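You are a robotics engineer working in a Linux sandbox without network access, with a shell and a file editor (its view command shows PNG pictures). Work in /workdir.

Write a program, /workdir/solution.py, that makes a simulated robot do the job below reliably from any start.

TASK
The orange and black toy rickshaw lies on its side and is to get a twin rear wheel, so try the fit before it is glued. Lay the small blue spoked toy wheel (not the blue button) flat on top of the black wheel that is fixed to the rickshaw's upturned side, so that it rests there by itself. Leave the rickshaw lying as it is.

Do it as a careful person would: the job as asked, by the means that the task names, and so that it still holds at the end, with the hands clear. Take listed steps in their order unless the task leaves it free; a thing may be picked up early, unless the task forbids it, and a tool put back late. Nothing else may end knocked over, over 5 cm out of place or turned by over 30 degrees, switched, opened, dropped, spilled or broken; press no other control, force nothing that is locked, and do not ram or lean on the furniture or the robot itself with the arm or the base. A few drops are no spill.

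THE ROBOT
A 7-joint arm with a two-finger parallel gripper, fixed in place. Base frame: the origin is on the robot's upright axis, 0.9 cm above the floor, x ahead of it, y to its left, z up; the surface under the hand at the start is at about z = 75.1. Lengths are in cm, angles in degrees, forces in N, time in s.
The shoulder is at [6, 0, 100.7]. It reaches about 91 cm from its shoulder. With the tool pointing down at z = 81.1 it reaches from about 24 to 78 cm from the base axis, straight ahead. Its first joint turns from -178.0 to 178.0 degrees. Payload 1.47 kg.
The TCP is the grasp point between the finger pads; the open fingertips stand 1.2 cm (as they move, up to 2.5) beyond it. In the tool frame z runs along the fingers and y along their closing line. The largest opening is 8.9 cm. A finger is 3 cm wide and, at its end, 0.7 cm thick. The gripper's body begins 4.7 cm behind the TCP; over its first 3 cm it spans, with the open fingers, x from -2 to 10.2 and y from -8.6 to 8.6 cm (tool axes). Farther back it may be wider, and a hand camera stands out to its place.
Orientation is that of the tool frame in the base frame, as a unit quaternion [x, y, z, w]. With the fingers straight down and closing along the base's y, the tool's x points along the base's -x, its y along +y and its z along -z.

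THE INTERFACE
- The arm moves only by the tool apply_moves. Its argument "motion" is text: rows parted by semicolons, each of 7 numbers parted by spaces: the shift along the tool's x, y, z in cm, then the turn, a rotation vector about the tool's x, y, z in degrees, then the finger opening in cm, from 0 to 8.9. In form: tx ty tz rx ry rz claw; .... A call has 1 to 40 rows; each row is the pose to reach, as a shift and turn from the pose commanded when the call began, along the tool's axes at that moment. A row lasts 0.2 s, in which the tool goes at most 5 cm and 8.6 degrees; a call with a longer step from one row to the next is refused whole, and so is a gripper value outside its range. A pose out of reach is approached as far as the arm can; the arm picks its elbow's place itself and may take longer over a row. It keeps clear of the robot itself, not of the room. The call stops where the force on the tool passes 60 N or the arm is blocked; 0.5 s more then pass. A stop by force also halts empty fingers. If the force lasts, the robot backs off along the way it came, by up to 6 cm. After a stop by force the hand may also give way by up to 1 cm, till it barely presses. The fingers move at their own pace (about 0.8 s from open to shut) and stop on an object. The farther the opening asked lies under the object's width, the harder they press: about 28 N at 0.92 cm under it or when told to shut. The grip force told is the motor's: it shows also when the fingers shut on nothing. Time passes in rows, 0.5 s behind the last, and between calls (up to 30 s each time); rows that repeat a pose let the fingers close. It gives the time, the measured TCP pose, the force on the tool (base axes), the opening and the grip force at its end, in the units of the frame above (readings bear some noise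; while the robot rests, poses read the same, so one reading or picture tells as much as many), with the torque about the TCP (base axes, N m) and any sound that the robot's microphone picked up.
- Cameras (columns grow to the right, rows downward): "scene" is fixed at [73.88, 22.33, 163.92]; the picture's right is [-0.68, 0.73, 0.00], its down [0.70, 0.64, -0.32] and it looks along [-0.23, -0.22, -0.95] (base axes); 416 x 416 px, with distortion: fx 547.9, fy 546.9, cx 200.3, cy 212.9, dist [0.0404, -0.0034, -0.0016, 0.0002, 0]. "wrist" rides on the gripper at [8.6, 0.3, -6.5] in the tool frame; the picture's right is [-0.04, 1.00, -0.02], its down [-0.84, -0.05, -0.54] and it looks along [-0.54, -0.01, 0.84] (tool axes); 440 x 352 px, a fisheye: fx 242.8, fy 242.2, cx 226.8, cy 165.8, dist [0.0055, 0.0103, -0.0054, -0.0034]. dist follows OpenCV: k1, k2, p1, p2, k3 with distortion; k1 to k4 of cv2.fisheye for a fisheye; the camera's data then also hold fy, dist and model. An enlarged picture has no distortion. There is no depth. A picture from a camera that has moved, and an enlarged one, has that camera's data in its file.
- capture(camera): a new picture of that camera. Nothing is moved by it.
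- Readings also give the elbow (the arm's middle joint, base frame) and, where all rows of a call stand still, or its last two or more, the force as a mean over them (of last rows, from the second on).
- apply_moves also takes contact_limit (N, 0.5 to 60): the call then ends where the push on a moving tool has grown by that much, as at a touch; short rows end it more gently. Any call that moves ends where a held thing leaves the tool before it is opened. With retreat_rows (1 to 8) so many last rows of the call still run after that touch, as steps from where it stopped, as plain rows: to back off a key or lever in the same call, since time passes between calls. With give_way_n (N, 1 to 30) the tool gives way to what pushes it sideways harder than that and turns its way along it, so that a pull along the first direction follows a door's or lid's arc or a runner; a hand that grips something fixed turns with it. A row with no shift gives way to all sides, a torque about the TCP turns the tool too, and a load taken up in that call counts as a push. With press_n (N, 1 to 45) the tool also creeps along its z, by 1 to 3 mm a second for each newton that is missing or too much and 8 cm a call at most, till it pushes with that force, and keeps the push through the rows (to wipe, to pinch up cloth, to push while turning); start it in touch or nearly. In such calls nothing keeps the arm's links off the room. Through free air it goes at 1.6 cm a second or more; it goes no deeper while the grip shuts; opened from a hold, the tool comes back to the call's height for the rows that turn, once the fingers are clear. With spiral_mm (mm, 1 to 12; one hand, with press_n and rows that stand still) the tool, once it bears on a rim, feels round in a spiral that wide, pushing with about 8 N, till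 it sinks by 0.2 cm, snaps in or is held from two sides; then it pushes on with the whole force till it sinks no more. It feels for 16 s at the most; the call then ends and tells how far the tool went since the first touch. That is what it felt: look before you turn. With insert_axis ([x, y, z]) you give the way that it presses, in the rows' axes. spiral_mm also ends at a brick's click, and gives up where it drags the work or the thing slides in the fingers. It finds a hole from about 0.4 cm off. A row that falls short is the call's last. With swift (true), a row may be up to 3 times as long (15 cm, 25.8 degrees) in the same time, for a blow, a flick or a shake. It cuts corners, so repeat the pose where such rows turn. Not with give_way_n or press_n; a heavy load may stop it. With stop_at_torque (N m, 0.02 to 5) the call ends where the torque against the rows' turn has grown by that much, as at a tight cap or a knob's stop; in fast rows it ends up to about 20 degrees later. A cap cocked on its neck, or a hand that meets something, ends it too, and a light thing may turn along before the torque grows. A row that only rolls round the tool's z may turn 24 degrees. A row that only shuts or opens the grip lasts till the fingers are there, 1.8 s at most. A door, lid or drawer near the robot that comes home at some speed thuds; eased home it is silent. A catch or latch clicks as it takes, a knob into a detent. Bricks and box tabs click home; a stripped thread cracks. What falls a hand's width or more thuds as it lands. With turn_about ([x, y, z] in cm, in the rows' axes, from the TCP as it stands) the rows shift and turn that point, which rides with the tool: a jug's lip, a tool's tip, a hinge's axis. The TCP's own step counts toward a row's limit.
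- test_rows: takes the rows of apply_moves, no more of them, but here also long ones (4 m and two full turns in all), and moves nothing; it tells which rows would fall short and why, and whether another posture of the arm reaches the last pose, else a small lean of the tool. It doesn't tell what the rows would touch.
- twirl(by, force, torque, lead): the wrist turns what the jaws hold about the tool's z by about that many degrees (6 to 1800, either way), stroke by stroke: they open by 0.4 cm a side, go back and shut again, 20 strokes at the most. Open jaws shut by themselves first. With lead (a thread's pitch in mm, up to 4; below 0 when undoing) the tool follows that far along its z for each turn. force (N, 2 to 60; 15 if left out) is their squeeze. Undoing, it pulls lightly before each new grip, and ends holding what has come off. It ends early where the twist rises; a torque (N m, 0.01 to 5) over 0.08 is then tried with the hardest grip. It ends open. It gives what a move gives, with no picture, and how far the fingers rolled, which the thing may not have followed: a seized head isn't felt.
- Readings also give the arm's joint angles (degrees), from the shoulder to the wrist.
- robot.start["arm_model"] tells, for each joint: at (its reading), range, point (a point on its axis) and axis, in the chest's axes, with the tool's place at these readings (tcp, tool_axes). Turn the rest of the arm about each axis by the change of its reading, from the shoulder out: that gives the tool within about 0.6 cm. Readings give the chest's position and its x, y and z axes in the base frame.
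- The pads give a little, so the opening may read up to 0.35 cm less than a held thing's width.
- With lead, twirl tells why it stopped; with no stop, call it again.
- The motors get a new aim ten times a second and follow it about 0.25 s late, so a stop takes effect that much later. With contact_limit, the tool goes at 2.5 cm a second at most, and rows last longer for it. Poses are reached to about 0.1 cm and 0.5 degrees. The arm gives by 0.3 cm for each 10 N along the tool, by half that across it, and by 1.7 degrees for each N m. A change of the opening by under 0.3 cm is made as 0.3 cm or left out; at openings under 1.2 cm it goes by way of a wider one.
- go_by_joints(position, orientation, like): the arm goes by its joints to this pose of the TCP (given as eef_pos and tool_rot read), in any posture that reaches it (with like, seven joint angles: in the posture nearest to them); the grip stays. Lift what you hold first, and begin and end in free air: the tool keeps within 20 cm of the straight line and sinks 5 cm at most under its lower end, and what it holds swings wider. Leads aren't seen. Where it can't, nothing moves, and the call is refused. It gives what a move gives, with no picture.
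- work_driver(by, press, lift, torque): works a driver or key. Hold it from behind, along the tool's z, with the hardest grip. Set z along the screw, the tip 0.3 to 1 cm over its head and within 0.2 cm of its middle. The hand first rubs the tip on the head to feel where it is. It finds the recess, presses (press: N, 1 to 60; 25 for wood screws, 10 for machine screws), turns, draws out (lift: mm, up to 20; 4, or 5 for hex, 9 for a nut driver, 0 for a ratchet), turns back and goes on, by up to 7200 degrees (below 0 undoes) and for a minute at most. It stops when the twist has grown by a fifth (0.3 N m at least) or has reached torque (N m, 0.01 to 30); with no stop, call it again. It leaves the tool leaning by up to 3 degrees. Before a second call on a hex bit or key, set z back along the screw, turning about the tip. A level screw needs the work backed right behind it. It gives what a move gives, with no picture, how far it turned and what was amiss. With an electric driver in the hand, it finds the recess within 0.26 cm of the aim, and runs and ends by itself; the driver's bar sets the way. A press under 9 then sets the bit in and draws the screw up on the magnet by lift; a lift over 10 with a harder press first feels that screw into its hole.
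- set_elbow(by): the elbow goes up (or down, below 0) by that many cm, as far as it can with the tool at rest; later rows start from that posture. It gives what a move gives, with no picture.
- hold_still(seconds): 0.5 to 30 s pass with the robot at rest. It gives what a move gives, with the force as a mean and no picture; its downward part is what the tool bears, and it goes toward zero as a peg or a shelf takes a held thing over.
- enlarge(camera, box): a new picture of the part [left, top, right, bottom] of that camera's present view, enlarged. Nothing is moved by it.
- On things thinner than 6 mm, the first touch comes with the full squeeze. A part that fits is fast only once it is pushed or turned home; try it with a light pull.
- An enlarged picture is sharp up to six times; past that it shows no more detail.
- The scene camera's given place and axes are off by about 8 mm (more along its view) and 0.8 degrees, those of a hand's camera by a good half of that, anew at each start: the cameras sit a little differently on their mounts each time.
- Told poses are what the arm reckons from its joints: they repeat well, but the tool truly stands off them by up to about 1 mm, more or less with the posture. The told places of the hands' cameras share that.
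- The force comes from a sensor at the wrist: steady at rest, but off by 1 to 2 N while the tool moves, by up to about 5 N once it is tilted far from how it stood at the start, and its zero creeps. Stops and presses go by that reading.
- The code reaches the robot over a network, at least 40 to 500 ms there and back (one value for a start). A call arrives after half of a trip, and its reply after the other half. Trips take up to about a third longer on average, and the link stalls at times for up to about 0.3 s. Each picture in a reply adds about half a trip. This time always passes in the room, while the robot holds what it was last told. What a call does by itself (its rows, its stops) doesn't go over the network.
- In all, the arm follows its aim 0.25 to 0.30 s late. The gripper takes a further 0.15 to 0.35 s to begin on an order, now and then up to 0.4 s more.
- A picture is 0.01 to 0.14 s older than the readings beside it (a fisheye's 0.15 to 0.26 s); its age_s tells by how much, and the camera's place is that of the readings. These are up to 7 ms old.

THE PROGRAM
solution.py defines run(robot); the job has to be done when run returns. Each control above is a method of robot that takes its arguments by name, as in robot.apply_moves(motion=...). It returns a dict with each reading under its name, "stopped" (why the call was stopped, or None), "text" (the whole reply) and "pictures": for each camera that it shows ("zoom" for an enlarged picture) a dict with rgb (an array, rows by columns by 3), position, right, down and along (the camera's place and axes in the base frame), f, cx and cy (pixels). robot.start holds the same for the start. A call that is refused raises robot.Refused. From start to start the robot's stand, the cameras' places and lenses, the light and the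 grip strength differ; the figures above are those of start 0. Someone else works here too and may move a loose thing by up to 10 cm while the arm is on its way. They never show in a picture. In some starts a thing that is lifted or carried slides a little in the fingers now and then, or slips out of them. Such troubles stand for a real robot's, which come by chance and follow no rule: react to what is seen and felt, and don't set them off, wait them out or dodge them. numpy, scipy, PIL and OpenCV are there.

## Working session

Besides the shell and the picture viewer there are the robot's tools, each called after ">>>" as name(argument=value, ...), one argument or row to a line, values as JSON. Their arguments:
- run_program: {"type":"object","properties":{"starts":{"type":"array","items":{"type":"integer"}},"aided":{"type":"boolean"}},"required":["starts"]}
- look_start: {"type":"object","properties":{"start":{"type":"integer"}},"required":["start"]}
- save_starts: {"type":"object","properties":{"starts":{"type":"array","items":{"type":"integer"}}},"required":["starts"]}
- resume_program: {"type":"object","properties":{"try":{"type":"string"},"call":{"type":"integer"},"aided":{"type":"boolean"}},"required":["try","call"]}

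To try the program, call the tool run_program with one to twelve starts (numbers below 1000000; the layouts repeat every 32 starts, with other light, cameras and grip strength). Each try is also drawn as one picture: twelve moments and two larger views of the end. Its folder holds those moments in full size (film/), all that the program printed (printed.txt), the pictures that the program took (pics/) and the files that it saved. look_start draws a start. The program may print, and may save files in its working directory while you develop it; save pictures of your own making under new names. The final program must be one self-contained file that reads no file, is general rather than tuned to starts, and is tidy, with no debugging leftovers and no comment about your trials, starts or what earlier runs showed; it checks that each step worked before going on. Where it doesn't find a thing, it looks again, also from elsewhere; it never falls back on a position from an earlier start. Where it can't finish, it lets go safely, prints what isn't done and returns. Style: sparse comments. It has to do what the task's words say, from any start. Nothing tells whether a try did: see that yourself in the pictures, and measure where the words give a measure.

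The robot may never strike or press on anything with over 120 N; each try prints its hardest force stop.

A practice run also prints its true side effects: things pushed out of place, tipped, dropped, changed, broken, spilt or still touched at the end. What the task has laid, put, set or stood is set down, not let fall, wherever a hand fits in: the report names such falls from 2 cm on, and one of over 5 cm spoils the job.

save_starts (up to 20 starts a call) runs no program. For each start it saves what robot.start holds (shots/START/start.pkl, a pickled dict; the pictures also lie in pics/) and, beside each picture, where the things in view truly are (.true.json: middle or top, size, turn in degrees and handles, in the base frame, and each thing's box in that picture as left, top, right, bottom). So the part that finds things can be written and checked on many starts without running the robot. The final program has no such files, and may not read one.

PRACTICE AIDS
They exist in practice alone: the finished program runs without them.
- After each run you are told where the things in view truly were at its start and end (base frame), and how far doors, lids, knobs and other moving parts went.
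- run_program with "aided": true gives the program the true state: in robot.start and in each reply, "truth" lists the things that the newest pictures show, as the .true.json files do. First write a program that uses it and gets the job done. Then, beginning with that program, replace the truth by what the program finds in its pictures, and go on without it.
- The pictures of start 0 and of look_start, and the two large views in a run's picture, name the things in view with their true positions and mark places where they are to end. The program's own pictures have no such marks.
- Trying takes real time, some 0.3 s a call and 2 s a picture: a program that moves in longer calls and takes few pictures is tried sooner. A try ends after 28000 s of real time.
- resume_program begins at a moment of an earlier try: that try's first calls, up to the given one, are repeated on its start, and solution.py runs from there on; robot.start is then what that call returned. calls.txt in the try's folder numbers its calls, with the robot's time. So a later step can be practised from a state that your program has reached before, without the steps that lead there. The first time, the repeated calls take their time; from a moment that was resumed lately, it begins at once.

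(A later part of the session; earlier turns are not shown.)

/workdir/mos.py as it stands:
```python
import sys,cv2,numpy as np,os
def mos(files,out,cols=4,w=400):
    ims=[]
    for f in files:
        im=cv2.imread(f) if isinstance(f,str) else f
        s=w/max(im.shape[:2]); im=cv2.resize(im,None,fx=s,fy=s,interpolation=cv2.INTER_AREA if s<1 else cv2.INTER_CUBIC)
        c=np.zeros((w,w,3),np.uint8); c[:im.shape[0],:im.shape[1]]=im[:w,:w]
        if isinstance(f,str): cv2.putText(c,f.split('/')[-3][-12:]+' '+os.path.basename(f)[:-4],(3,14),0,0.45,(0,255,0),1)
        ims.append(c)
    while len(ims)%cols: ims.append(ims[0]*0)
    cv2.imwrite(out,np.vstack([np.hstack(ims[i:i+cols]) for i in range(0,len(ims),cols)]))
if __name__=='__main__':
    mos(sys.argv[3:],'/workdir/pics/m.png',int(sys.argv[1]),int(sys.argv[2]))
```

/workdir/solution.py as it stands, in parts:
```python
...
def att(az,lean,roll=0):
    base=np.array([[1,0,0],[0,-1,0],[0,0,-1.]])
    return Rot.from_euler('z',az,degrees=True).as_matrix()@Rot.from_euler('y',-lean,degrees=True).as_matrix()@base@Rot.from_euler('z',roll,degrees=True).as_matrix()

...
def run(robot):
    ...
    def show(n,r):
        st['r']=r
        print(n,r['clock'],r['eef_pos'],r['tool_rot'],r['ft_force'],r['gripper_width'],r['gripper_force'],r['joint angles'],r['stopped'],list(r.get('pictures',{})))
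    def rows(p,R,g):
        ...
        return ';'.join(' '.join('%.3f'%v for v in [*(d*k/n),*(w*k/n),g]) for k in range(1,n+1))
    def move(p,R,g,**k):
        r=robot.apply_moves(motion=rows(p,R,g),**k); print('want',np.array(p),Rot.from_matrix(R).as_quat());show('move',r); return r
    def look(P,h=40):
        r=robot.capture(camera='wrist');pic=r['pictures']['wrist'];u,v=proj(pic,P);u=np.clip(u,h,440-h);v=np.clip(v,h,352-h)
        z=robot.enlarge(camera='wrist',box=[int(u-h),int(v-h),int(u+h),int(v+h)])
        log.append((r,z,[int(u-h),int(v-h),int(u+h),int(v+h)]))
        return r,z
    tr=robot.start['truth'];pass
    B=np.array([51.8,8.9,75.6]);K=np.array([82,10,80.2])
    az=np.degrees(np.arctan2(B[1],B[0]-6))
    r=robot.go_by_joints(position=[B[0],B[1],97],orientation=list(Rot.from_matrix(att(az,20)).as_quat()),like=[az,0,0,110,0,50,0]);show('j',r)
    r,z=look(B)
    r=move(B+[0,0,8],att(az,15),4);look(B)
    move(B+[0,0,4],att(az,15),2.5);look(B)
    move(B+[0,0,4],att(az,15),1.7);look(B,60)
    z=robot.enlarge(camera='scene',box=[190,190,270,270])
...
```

View /workdir/pics/m.png

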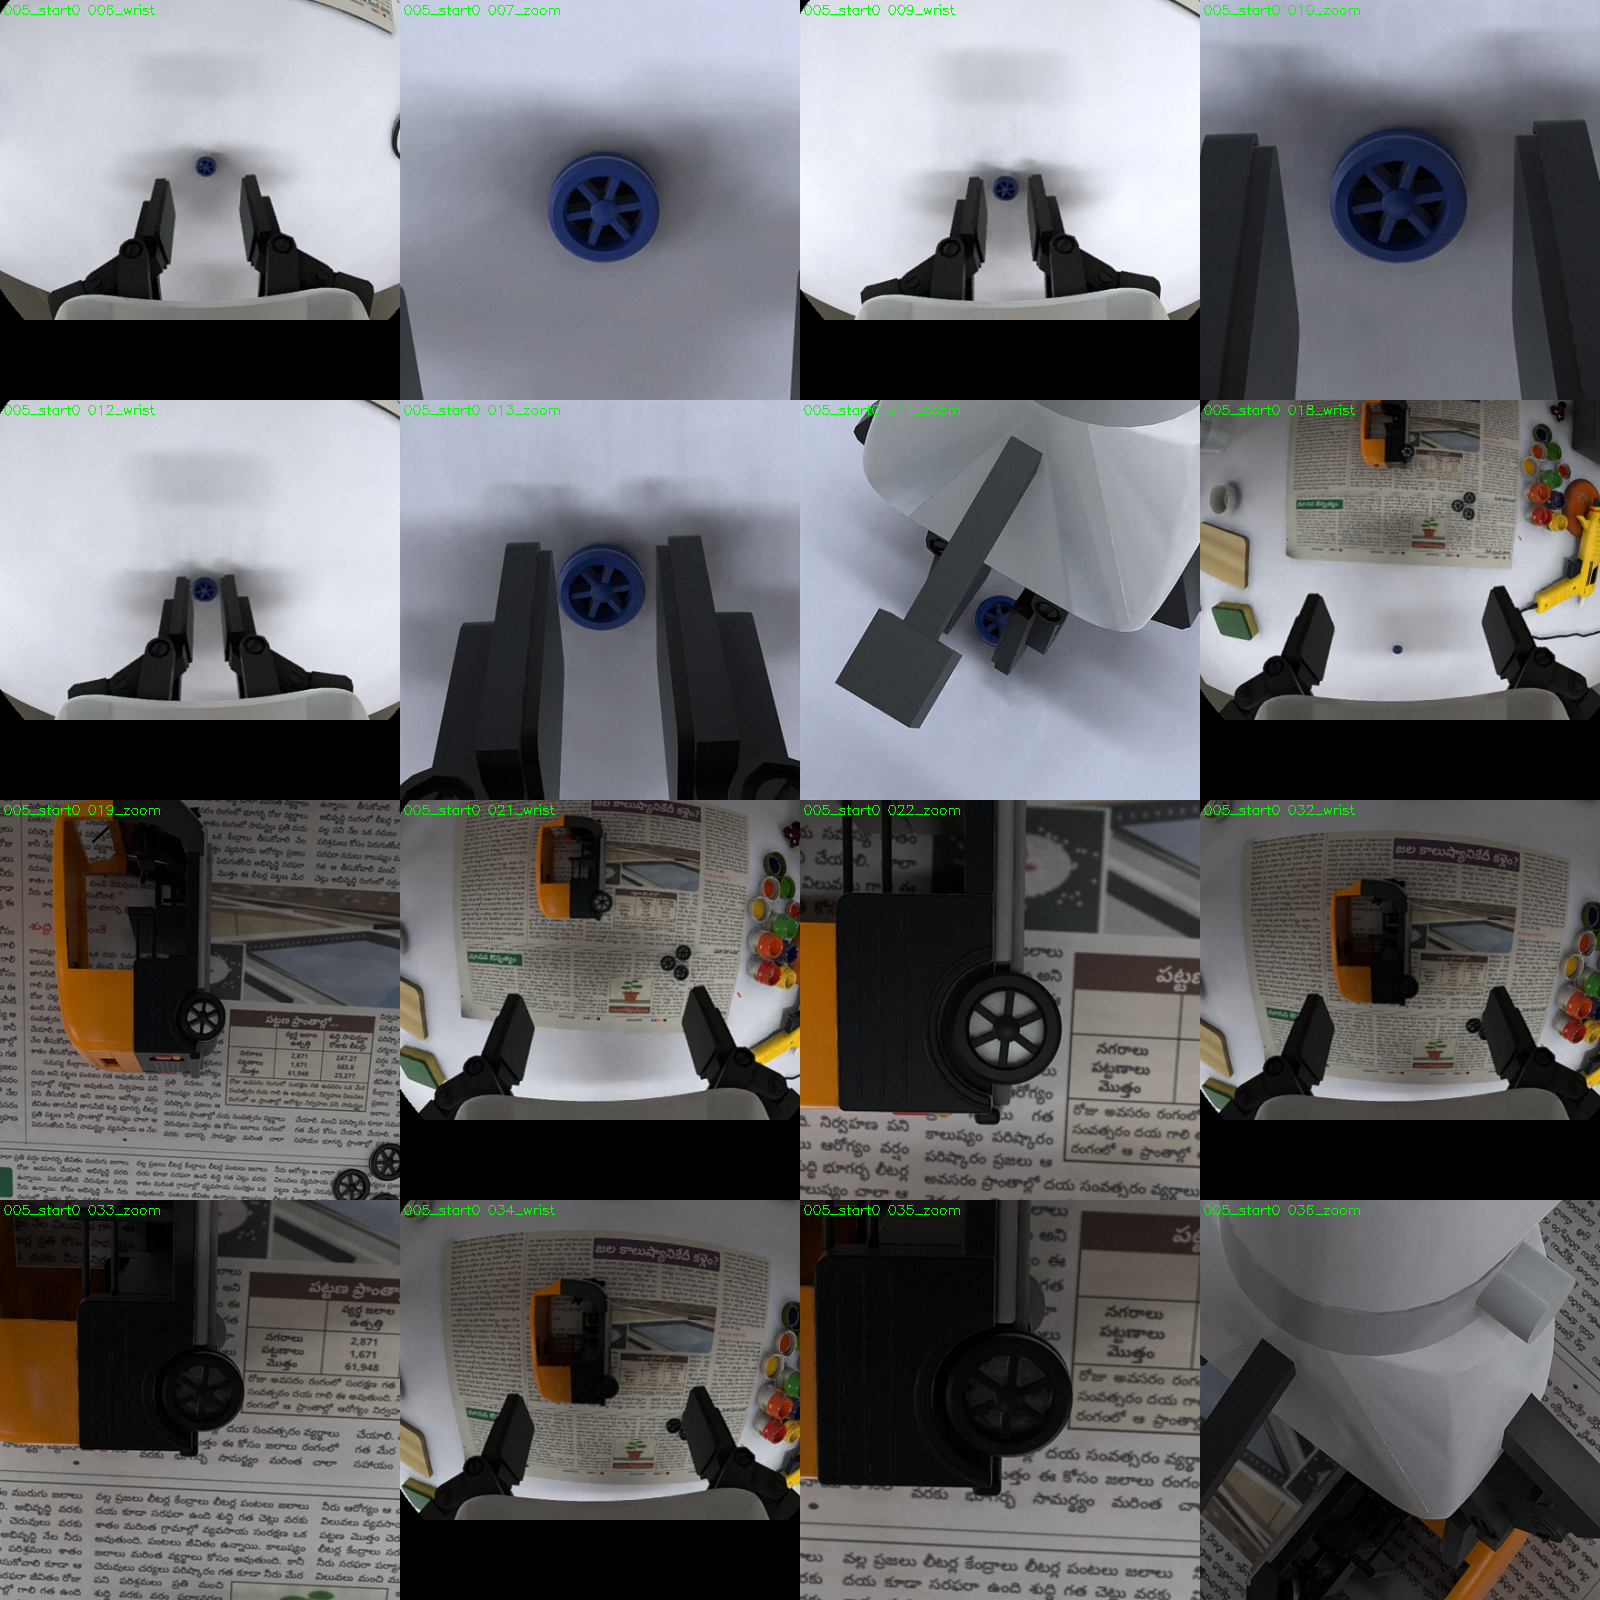

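```bash
cd /workdir; python3 -c "
import cv2,numpy as np
from mos import mos
ims=[]
for n in ('010','013','022','035'):
    im=cv2.imread(f'runs/005_start0/pics/{n}_zoom.png'); ims.append((255*(im/255.)**0.5).astype(np.uint8))
mos(ims,'pics/m.png',2,660)"
```

```text
(no output)
```

View /workdir/pics/m.png

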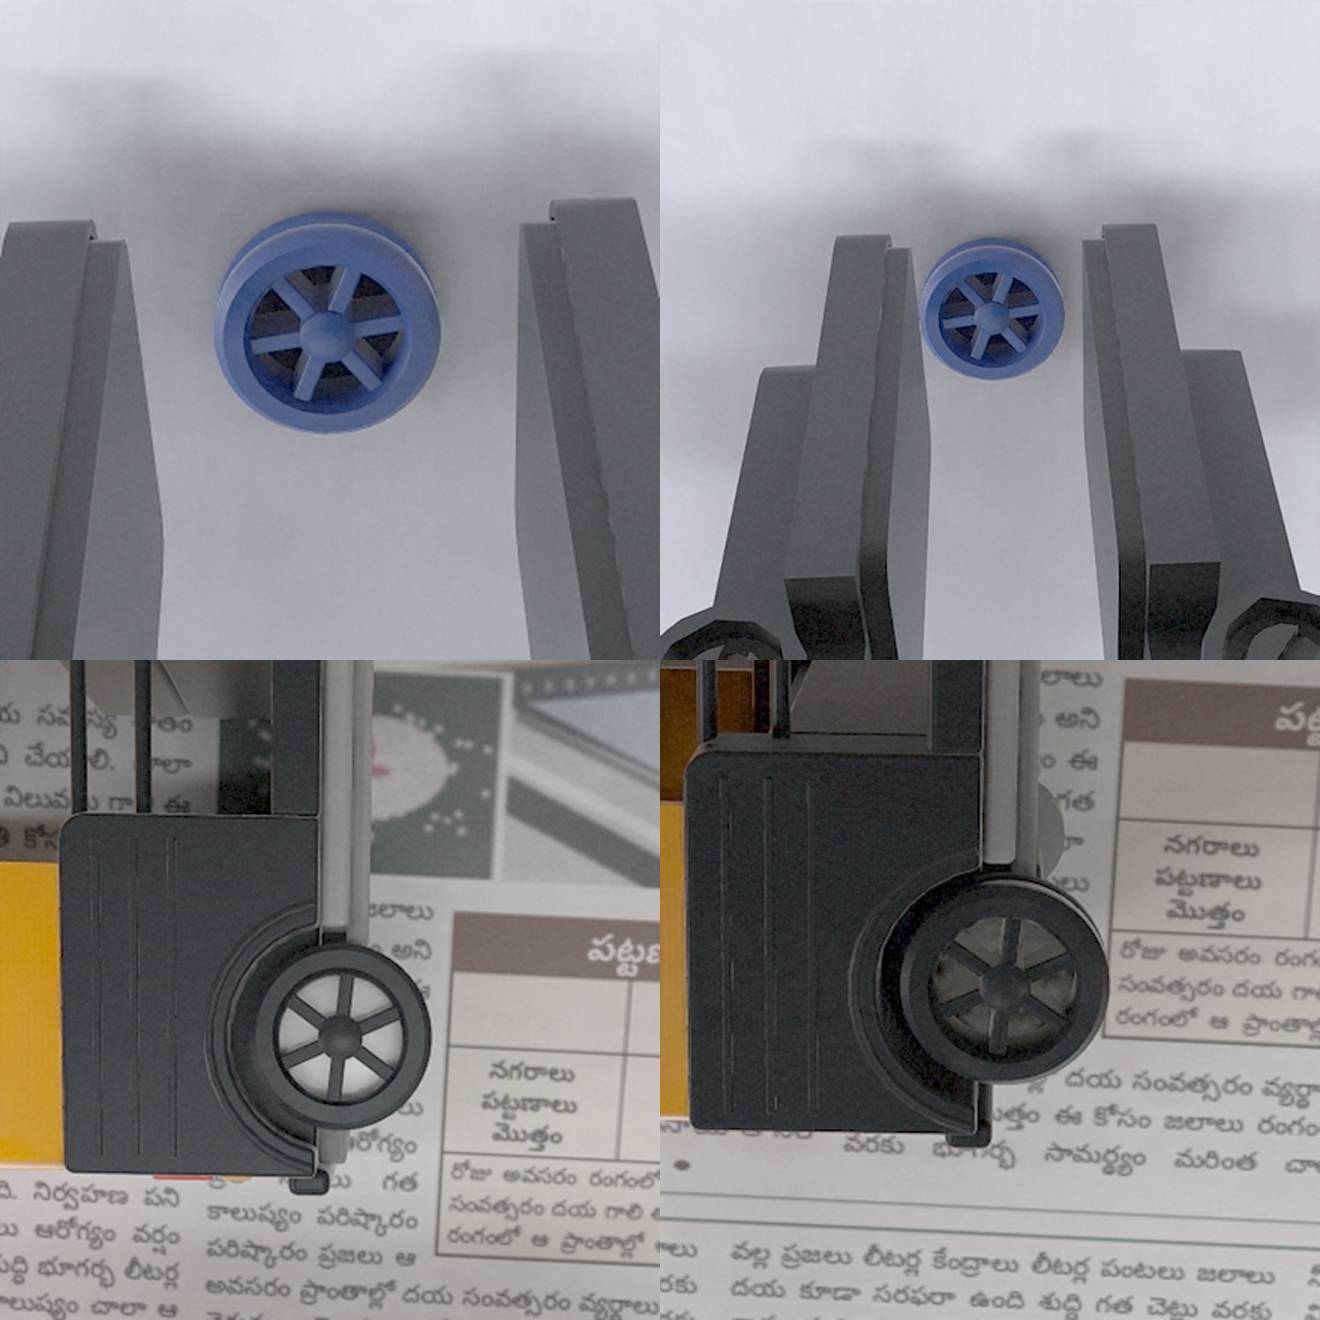

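```bash
cd /workdir; python3 - <<'E'
s=open('solution.py').read()
head=s[:s.index("    tr=robot.start['truth']")]
head=head.replace(" print('want',np.array(p),Rot.from_matrix(R).as_quat());show('move',r)"," st['r']=r")
head=head.replace(",r['joint angles'],r['stopped'],list(r.get('pictures',{})))",",r['stopped'])")
open('head.py','w').write(head)
open('solution.py','w').write(head+'''
    B=np.array([51.8,3,75.1]);az=5
    r=robot.go_by_joints(position=[B[0],B[1],97],orientation=list(Rot.from_matrix(att(az,20)).as_quat()),like=[az,0,0,110,0,50,0]);show('j',r)
    def rel(d,g,n=1,**k):
        R0=Rot.from_quat(st['r']['tool_rot']).as_matrix(); d=R0.T@np.array(d,float)
        r=robot.apply_moves(motion=';'.join('%.4f %.4f %.4f 0 0 0 %.2f'%(*(d*(i+1)/n),g) for i in range(n)),**k);st['r']=r;return r
    move(B+[0,0,6],att(az,12),2.4)
    for d in [[0,0,0]]*2+[[0.05,0,0]]*3+[[0,0.05,0]]*3+[[0,0,-.05]]*3+[[0,0,.05]]*3:
        show(str(d),rel(d,2.4))
    for lean,g,step in [(0,2.4,.1),(0,1.7,.1),(0,3.2,.1),(5,2.4,.1),(10,2.4,.1),(10,2.4,.05),(15,2.4,.1),(20,2.4,.1),(30,2.4,.1),(40,2.4,.1)]:
        move(B+[0,0,5],att(az,lean),g);move(B+[0,0,3.8],att(az,lean),g)
        r=rel([0,0,-1.8],g,int(1.8/step),contact_limit=2.0);show(f'touch {lean} {g} {step}',r)
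        if lean==10:
            print(r['text'][:300])
            show('hold',robot.hold_still(seconds=0.5))
            for i in range(4): show('up',rel([0,0,.04],g))
    move(B+[0,0,15],att(az,12),2.4)
''')
E
```

```text
(no output)
```

>>> run_program(
  starts=[0],
  aided=true,
)

```text
start 0: the program ran to its end; ended at 80 s after 57 calls; force stops 0; side effects: none; picture: runs/006_start0/film.png
truly, at the start (base frame, cm): toy wheel middle [51.8, 8.9, 75.4], turned -84.0 degrees; toy wheel middle [82.0, 10.0, 79.9], turned -74.0 degrees; sponge middle [52.6, 41.5, 76.8]; wooden plaque middle [65.6, 43.1, 75.7], turned -101.0 degrees
truly, at the end (base frame, cm): toy wheel middle [51.8, 8.9, 75.4], turned -84.0 degrees; toy wheel middle [82.0, 10.0, 79.9], turned -74.0 degrees; toy wheel middle [75.3, 0.7, 75.4], turned -84.0 degrees; toy wheel middle [76.3, 2.4, 75.4], turned -59.0 degrees; toy wheel middle [77.6, 0.8, 75.4], turned -34.0 degrees; red paint jar middle [76.6, -9.9, 77.0], turned -112.0 degrees; glue gun trigger middle [69.2, -19.5, 77.2], slid to -0.0 (shut 0.0, open 1.4); yellow paint jar middle [76.2, -13.1, 77.0], turned -144.0 degrees; glue gun middle [70.6, -17.7, 77.3], turned 14.0 degrees; orange paint jar middle [79.9, -9.0, 77.0], turned -119.0 degrees; newspaper middle [80.9, 10.5, 75.2], its own corners [[67.5, 26.5, 77.4], [67.9, -7.4, 75.8], [95.3, -6.4, 75.1], [93.9, 28.5, 75.6]], 100% lying open; blue paint jar middle [79.3, -12.2, 77.0], turned -154.0 degrees; glue gun stand middle [77.1, -18.9, 78.1], turned to 0.0 degrees (shut 0.0, open 80.0); toy rickshaw middle [85.1, 12.7, 77.6], turned 4.0 degrees; green paint jar middle [82.3, -11.1, 77.0], turned -146.0 degrees; yellow paint jar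 cap middle [83.7, -8.1, 75.8], turned -84.0 degrees
truly, parts that move: glue gun trigger slides from 0 (shut) to 14 (open) mm: -0 at the start, -0 to -0 on the way, -0 at the end; glue gun stand turns from 0 (shut) to 80 (open) degrees: 0 at the start, 0 to 0 on the way, 0 at the end
w: [17.9, 0.58, 127.99]
joints allow a turn about the tool's z of:
hold 45.4 [51.84, 2.95, 77.89] [0.995, 0.04, 0.086, -0.006] [0.1, 0.5, 0.1] 2.34 0.0 None
up 46.2 [51.84, 2.96, 77.89] [0.995, 0.04, 0.086, -0.006] [0.1, 0.5, 0.0] 2.34 0.1 None
up 47.1 [51.84, 2.99, 78.01] [0.995, 0.04, 0.086, -0.006] [0.0, 0.6, -0.1] 2.34 0.1 None
up 47.9 [51.84, 2.99, 78.0] [0.995, 0.04, 0.086, -0.006] [0.0, 0.6, -0.1] 2.34 0.0 None
up 48.8 [51.84, 2.98, 78.11] [0.995, 0.04, 0.086, -0.006] [0.1, 0.7, 0.0] 2.34 0.2 None
touch 10 2.4 0.05 55.5 [51.82, 3.08, 77.87] [0.995, 0.045, 0.085, -0.003] [0.0, 0.5, 0.6] 2.34 0.2 stopped in row 22: the force on the tool changed by as much as was asked; the commanded pose now lies on the row's line, as far along as the tool got
clock: 55.5
eef_pos: [51.82, 3.08, 77.87]
tool_rot: [0.995, 0.045, 0.085, -0.003]
ft_force: [0.0, 0.5, 0.6]
torque: [-0.06, 0.0, -0.01]
gripper_width: 2.34
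gripper_force: 0.2
joint angles: [2.7, 13.4, 1.1, 139.8, -0.3, 17.0, -1.2]
elbow: [17.89, 0.68, 128.0]
joints allow a turn about the tool's z of
hold 56.6 [51.82, 3.08, 77.87] [0.995, 0.045, 0.085, -0.003] [0.1, 0.5, 0.6] 2.34 0.1 None
up 57.4 [51.82, 3.08, 77.87] [0.995, 0.045, 0.085, -0.003] [0.2, 0.6, 0.6] 2.34 0.1 None
up 58.3 [51.8, 3.08, 77.98] [0.995, 0.045, 0.085, -0.003] [0.0, 0.6, -0.1] 2.34 0.0 None
up 59.1 [51.82, 3.08, 77.99] [0.995, 0.045, 0.085, -0.003] [0.0, 0.6, 0.0] 2.34 0.0 None
up 60.0 [51.82, 3.08, 77.99] [0.995, 0.045, 0.085, -0.003] [0.0, 0.6, -0.1] 2.34 0.0 None
touch 15 2.4 0.1 64.5 [51.87, 3.01, 77.98] [0.991, 0.042, 0.13, -0.006] [0.2, 0.5, 0.0] 2.34 0.0 stopped in row 11: the force on the tool changed by as much as was asked; the commanded pose now lies on the row's line, as far along as the tool got
touch 20 2.4 0.1 69.2 [51.88, 2.98, 78.04] [0.983, 0.042, 0.176, -0.008] [0.0, 0.9, 0.0] 2.34 0.0 stopped in row 11: the force on the tool changed by as much as was asked; the commanded pose now lies on the row's line, as far along as the tool got
touch 30 2.4 0.1 73.8 [51.84, 2.95, 78.1] [0.966, 0.041, 0.256, -0.009] [0.3, 1.3, -0.5] 2.34 0.2 stopped in row 10: the force on the tool changed by as much as was asked; the commanded pose now lies on the row's line, as far along as the tool got
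touch 40 2.4 0.1 78.2 [51.84, 3.06, 78.05] [0.939, 0.044, 0.341, -0.015] [0.4, 1.4, -0.6] 2.34 0.0 stopped in row 10: the force on the tool changed by as much as was asked; the commanded pose now lies on the row's line, as far along as the tool got
```

```bash
cd /workdir; cut -c1-170 $(ls -d runs/* | tail -1)/printed.txt | head -32
```

```text
j 3.5 [51.84, 3.03, 97.04] [0.984, 0.041, 0.173, -0.009] [0.0, 0.9, -0.2] 8.89 0.1 None
[0, 0, 0] 6.2 [51.75, 2.92, 81.0] [0.993, 0.046, 0.105, -0.002] [0.0, 0.7, -0.2] 2.34 0.0 None
[0, 0, 0] 7.0 [51.76, 2.92, 81.0] [0.993, 0.046, 0.105, -0.002] [-0.1, 0.6, -0.2] 2.34 0.1 None
[0.05, 0, 0] 7.8 [51.75, 2.92, 81.0] [0.993, 0.046, 0.105, -0.002] [-0.1, 0.6, -0.2] 2.34 0.0 None
[0.05, 0, 0] 8.7 [51.91, 2.9, 81.04] [0.993, 0.046, 0.105, -0.002] [0.0, 0.7, -0.2] 2.34 0.1 None
[0.05, 0, 0] 9.5 [51.89, 2.9, 81.03] [0.993, 0.046, 0.105, -0.002] [0.1, 0.7, -0.3] 2.34 0.1 None
[0, 0.05, 0] 10.4 [51.89, 2.9, 81.03] [0.993, 0.046, 0.105, -0.002] [-0.1, 0.7, -0.2] 2.34 0.1 None
[0, 0.05, 0] 11.2 [51.9, 3.07, 81.0] [0.993, 0.046, 0.105, -0.002] [0.0, 0.5, -0.1] 2.34 0.0 None
[0, 0.05, 0] 12.1 [51.9, 3.06, 81.0] [0.993, 0.046, 0.105, -0.002] [-0.1, 0.7, -0.2] 2.34 0.1 None
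[0, 0, -0.05] 12.9 [51.9, 3.06, 81.0] [0.993, 0.046, 0.105, -0.002] [0.0, 0.6, -0.3] 2.34 0.0 None
[0, 0, -0.05] 13.8 [51.9, 3.06, 81.0] [0.993, 0.046, 0.105, -0.002] [0.0, 0.6, -0.2] 2.34 0.0 None
[0, 0, -0.05] 14.6 [51.91, 3.05, 80.91] [0.993, 0.046, 0.105, -0.002] [0.1, 0.5, -0.2] 2.34 0.0 None
[0, 0, 0.05] 15.5 [51.91, 3.05, 80.92] [0.993, 0.046, 0.105, -0.002] [0.0, 0.6, -0.2] 2.34 0.1 None
[0, 0, 0.05] 16.3 [51.9, 3.05, 81.01] [0.993, 0.046, 0.105, -0.002] [0.0, 0.6, -0.2] 2.34 0.0 None
[0, 0, 0.05] 17.2 [51.9, 3.05, 81.0] [0.993, 0.046, 0.105, -0.002] [0.1, 0.6, -0.2] 2.34 0.0 None
touch 0 2.4 0.1 22.5 [51.78, 2.99, 77.67] [0.999, 0.045, -0.003, 0.0] [-0.2, 0.2, 0.2] 2.34 0.0 stopped in row 14: the force on the tool changed by as much as was asked; 
touch 0 1.7 0.1 28.2 [51.87, 2.98, 77.66] [0.999, 0.041, 0.001, -0.003] [-0.1, 0.2, 0.0] 1.65 0.0 stopped in row 14: the force on the tool changed by as much as was asked
touch 0 3.2 0.1 34.0 [51.89, 2.99, 77.64] [0.999, 0.045, 0.0, 0.001] [-0.2, 0.2, 0.3] 3.15 0.1 stopped in row 15: the force on the tool changed by as much as was asked; t
touch 5 2.4 0.1 39.6 [51.81, 3.03, 77.78] [0.998, 0.045, 0.044, -0.003] [-0.2, 0.3, 0.3] 2.34 0.1 stopped in row 14: the force on the tool changed by as much as was asked
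touch 10 2.4 0.1 44.3 [51.84, 2.95, 77.89] [0.995, 0.04, 0.086, -0.006] [0.1, 0.6, 0.2] 2.34 0.1 stopped in row 12: the force on the tool changed by as much as was asked;
clock: 44.3
eef_pos: [51.84, 2.95, 77.89]
tool_rot: [0.995, 0.04, 0.086, -0.006]
ft_force: [0.1, 0.6, 0.2]
torque: [-0.09, 0.01, -0.01]
gripper_width: 2.34
gripper_force: 0.1
joint angles: [2.3, 13.4, 1.3, 139.9, 0.5, 16.8, -1.6]
elbow: [17.9, 0.58, 127.99]
joints allow a turn about the tool's z of:
hold 45.4 [51.84, 2.95, 77.89] [0.995, 0.04, 0.086, -0.006] [0.1, 0.5, 0.1] 2.34 0.0 None
up 46.2 [51.84, 2.96, 77.89] [0.995, 0.04, 0.086, -0.006] [0.1, 0.5, 0.0] 2.34 0.1 None
```

```bash
cd /workdir; python3 - <<'E'
head=open('head.py').read()
head=head.replace("r['stopped'])","str(r['stopped'])[:40])")
open('head.py','w').write(head)
open('solution.py','w').write(head+'''
    def rel(d,g,n=1,**k):
        R0=Rot.from_quat(st['r']['tool_rot']).as_matrix(); d=R0.T@np.array(d,float)
        r=robot.apply_moves(motion=';'.join('%.4f %.4f %.4f 0 0 0 %.2f'%(*(d*(i+1)/n),g) for i in range(n)),**k);st['r']=r;return r
    def tru(r): print('   T',[(t['name'][4:],t['centre'],t['tilt'],t['yaw']) for t in r['truth'] if 'rick' in t['name'] or ('wheel' in t['name'] and np.linalg.norm(np.array(t['centre'][:2])-st['r']['eef_pos'][:2])<4)])
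    W=[np.array(t['centre']) for t in robot.start['truth'] if t['name']=='toy wheel']
    B=min(W,key=lambda w:np.hypot(*w[:2]));K=max(W,key=lambda w:w[2])
    az=np.degrees(np.arctan2(B[1],B[0]-6));azk=np.degrees(np.arctan2(K[1],K[0]-6))
    lean=float(np.clip((np.hypot(K[0]-6,K[1])-70)*2.3,0,40));print('lean',lean)
    r=robot.go_by_joints(position=[B[0],B[1],97],orientation=list(Rot.from_matrix(att(az,20)).as_quat()),like=[az,0,0,110,0,50,0]);show('j',r)
    R=att(az,lean);off=np.array([-min(.8,lean*.1),0,2.35])
    p=B-R@off
    move(p+[0,0,3],R,3.0);move(p+[0,0,.8],R,3.0)
    show('touch',rel([0,0,-1.5],3.0,15,contact_limit=2));tru(look(B)[0])
    show('up',rel([0,0,.12],3.0))
    show('close',rel([0,0,0],1.2,4));tru(look(B)[0])
    off=Rot.from_quat(st['r']['tool_rot']).as_matrix().T@(B-st['r']['eef_pos']);print(off)
    show('lift',rel([0,0,3],1.2,4));tru(look(B+[0,0,3])[0])
    R=att(azk,lean);G=K+[0,0,.55];p=G-R@off;u=att(azk,0)[:,0]
    move(p+[0,0,1]-6*u,R,1.2);show('near',st['r']);tru(look(K)[0])
    move(p+[0,0,1]-1.5*u,R,1.2);tru(look(K)[0])
    move(p+[0,0,.6],R,1.2);show('hover',st['r']);tru(look(K)[0])
    show('touch',rel([0,0,-.9],1.2,15,contact_limit=1.5));tru(look(K)[0])
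    show('open',rel([0,0,0],2.6,4));tru(look(K)[0])
    show('up',rel([0,0,4],2.6,6));tru(look(K)[0])
    show('up',rel(-6*u+[0,0,3],2.6,6));tru(look(K)[0])
''')
E
```

```text
(no output)
```

>>> run_program(
  starts=[0],
  aided=true,
)

```text
start 0: the program ran to its end; ended at 30 s after 34 calls; force stops 0; side effects: none; picture: runs/007_start0/film.png
truly, at the start (base frame, cm): toy wheel middle [51.8, 8.9, 75.4], turned -84.0 degrees; toy wheel middle [82.0, 10.0, 79.9], turned -74.0 degrees; sponge middle [52.6, 41.5, 76.8]; wooden plaque middle [65.6, 43.1, 75.7], turned -101.0 degrees
truly, at the end (base frame, cm): toy wheel middle [82.1, 10.2, 80.4], turned -88.0 degrees; toy wheel middle [82.1, 10.1, 79.9], turned -74.0 degrees; toy rickshaw middle [85.2, 12.8, 77.6], turned 3.0 degrees; newspaper middle [80.9, 10.5, 75.2], its own corners [[67.5, 26.6, 77.4], [67.9, -7.4, 75.8], [95.3, -6.4, 75.1], [94.0, 28.5, 75.6]], 100% lying open; toy wheel middle [76.3, 2.5, 75.4], turned -59.0 degrees; toy wheel middle [77.6, 0.9, 75.4], turned -34.0 degrees; toy wheel middle [75.3, 0.8, 75.4], turned -84.0 degrees; orange paint jar middle [79.9, -9.0, 77.0], turned -119.0 degrees; red paint jar middle [76.6, -9.9, 77.0], turned -112.0 degrees; yellow paint jar cap middle [83.7, -8.1, 75.8], turned -84.0 degrees; green paint jar middle [82.3, -11.1, 77.0], turned -146.0 degrees; blue paint jar middle [79.3, -12.2, 77.0], turned -154.0 degrees; orange paint jar cap middle [86.5, -9.5, 75.8], turned -84.0 degrees; yellow paint jar middle [76.2, -13.1, 77.0], turned -144.0 degrees; blue paint jar cap middle [89.7, -10.3, 75.8], turned -84.0 degrees; green paint jar cap middle [87.3, -12.5, 75.8], turned -84.0 degrees
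truly, parts that move: glue gun trigger slides from 0 (shut) to 14 (open) mm: -0 at the start, -0 to -0 on the way, -0 at the end
lean 15.306664649978563
j 3.5 [51.81, 8.91, 96.97] [0.98, 0.093, 0.174, -0.016] [0.1, 0.9, -0.1] 8.89 0.1 None
touch 8.8 [51.97, 8.96, 77.95] [0.987, 0.096, 0.132, -0.011] [0.0, 0.8, 0.2] 2.97 0.1 stopped in row 10: the force on the tool
   T [('wheel', [51.8, 8.9, 75.4], 0, -84.0), ('rickshaw', [85.1, 12.7, 77.6], 90, 4.0)]
up 10.0 [51.95, 8.97, 78.08] [0.987, 0.096, 0.132, -0.011] [0.1, 0.7, -0.2] 2.97 0.0 None
close 12.4 [51.95, 8.97, 78.08] [0.986, 0.096, 0.133, -0.011] [0.1, 0.7, -0.2] 1.71 16.5 None
   T [('wheel', [51.8, 8.9, 75.4], 0, -84.0), ('rickshaw', [85.1, 12.7, 77.6], 90, 4.0)]
[-0.86  0.03  2.54]
lift 14.1 [51.91, 8.93, 81.11] [0.987, 0.095, 0.133, -0.011] [0.2, 0.8, -0.2] 1.71 15.9 None
   T [('wheel', [51.8, 8.9, 78.4], 0, -84.0), ('rickshaw', [85.1, 12.7, 77.6], 90, 4.0)]
near 16.8 [76.24, 9.35, 84.11] [0.989, 0.067, 0.133, -0.008] [0.3, 0.8, 0.2] 1.71 16.3 None
   T [('wheel', [76.1, 9.3, 81.3], 0, -87.0), ('rickshaw', [85.1, 12.7, 77.6], 90, 4.0)]
   T [('wheel', [80.5, 9.8, 81.4], 0, -87.0), ('wheel', [82.0, 10.0, 79.9], 2, -74.0), ('rickshaw', [85.1, 12.7, 77.6], 90, 4.0)]
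hover 19.3 [82.14, 10.07, 83.8] [0.989, 0.065, 0.133, -0.01] [0.2, 1.0, 0.4] 1.71 15.9 None
   T [('wheel', [82.0, 10.0, 81.1], 0, -87.0), ('wheel', [82.0, 10.0, 79.9], 2, -74.0), ('rickshaw', [85.1, 12.7, 77.6], 90, 4.0)]
touch 23.2 [82.14, 10.06, 83.09] [0.989, 0.064, 0.133, -0.009] [-0.1, 0.8, 1.2] 1.71 16.4 stopped in row 15: the force on the tool
   T [('wheel', [82.0, 10.0, 80.4], 0, -87.0), ('wheel', [82.0, 10.0, 79.9], 0, -74.0), ('rickshaw', [85.1, 12.7, 77.7], 90, 4.0)]
open 25.2 [82.1, 10.06, 83.0] [0.989, 0.064, 0.133, -0.009] [0.1, 0.8, -0.1] 2.62 0.1 None
   T [('wheel', [82.1, 10.2, 80.4], 2, -88.0), ('wheel', [82.1, 10.1, 79.9], 2, -74.0), ('rickshaw', [85.2, 12.8, 77.6], 90, 3.0)]
up 27.3 [82.16, 10.08, 87.05] [0.989, 0.064, 0.133, -0.009] [0.1, 1.2, -0.3] 2.62 0.0 None
   T [('wheel', [82.1, 10.2, 80.4], 2, -88.0), ('wheel', [82.1, 10.1, 79.9], 2, -74.0), ('rickshaw', [85.2, 12.8, 77.6], 90, 3.0)]
up 29.6 [76.16, 9.31, 90.03] [0.989, 0.065, 0.133, -0.01] [0.4, 0.9, 0.0] 2.62 0.1 None
   T [('rickshaw', [85.2, 12.8, 77.6], 90, 3.0)]
```

```bash
cd /workdir; d=$(ls -d runs/* | tail -1); head -8 $d/printed.txt; python3 mos.py 5 300 $d/pics/*zoom.png
```

```text
lean 15.306664649978563
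j 3.5 [51.81, 8.91, 96.97] [0.98, 0.093, 0.174, -0.016] [0.1, 0.9, -0.1] 8.89 0.1 None
touch 8.8 [51.97, 8.96, 77.95] [0.987, 0.096, 0.132, -0.011] [0.0, 0.8, 0.2] 2.97 0.1 stopped in row 10: the force on the tool
   T [('wheel', [51.8, 8.9, 75.4], 0, -84.0), ('rickshaw', [85.1, 12.7, 77.6], 90, 4.0)]
up 10.0 [51.95, 8.97, 78.08] [0.987, 0.096, 0.132, -0.011] [0.1, 0.7, -0.2] 2.97 0.0 None
close 12.4 [51.95, 8.97, 78.08] [0.986, 0.096, 0.133, -0.011] [0.1, 0.7, -0.2] 1.71 16.5 None
   T [('wheel', [51.8, 8.9, 75.4], 0, -84.0), ('rickshaw', [85.1, 12.7, 77.6], 90, 4.0)]
[-0.86  0.03  2.54]
```

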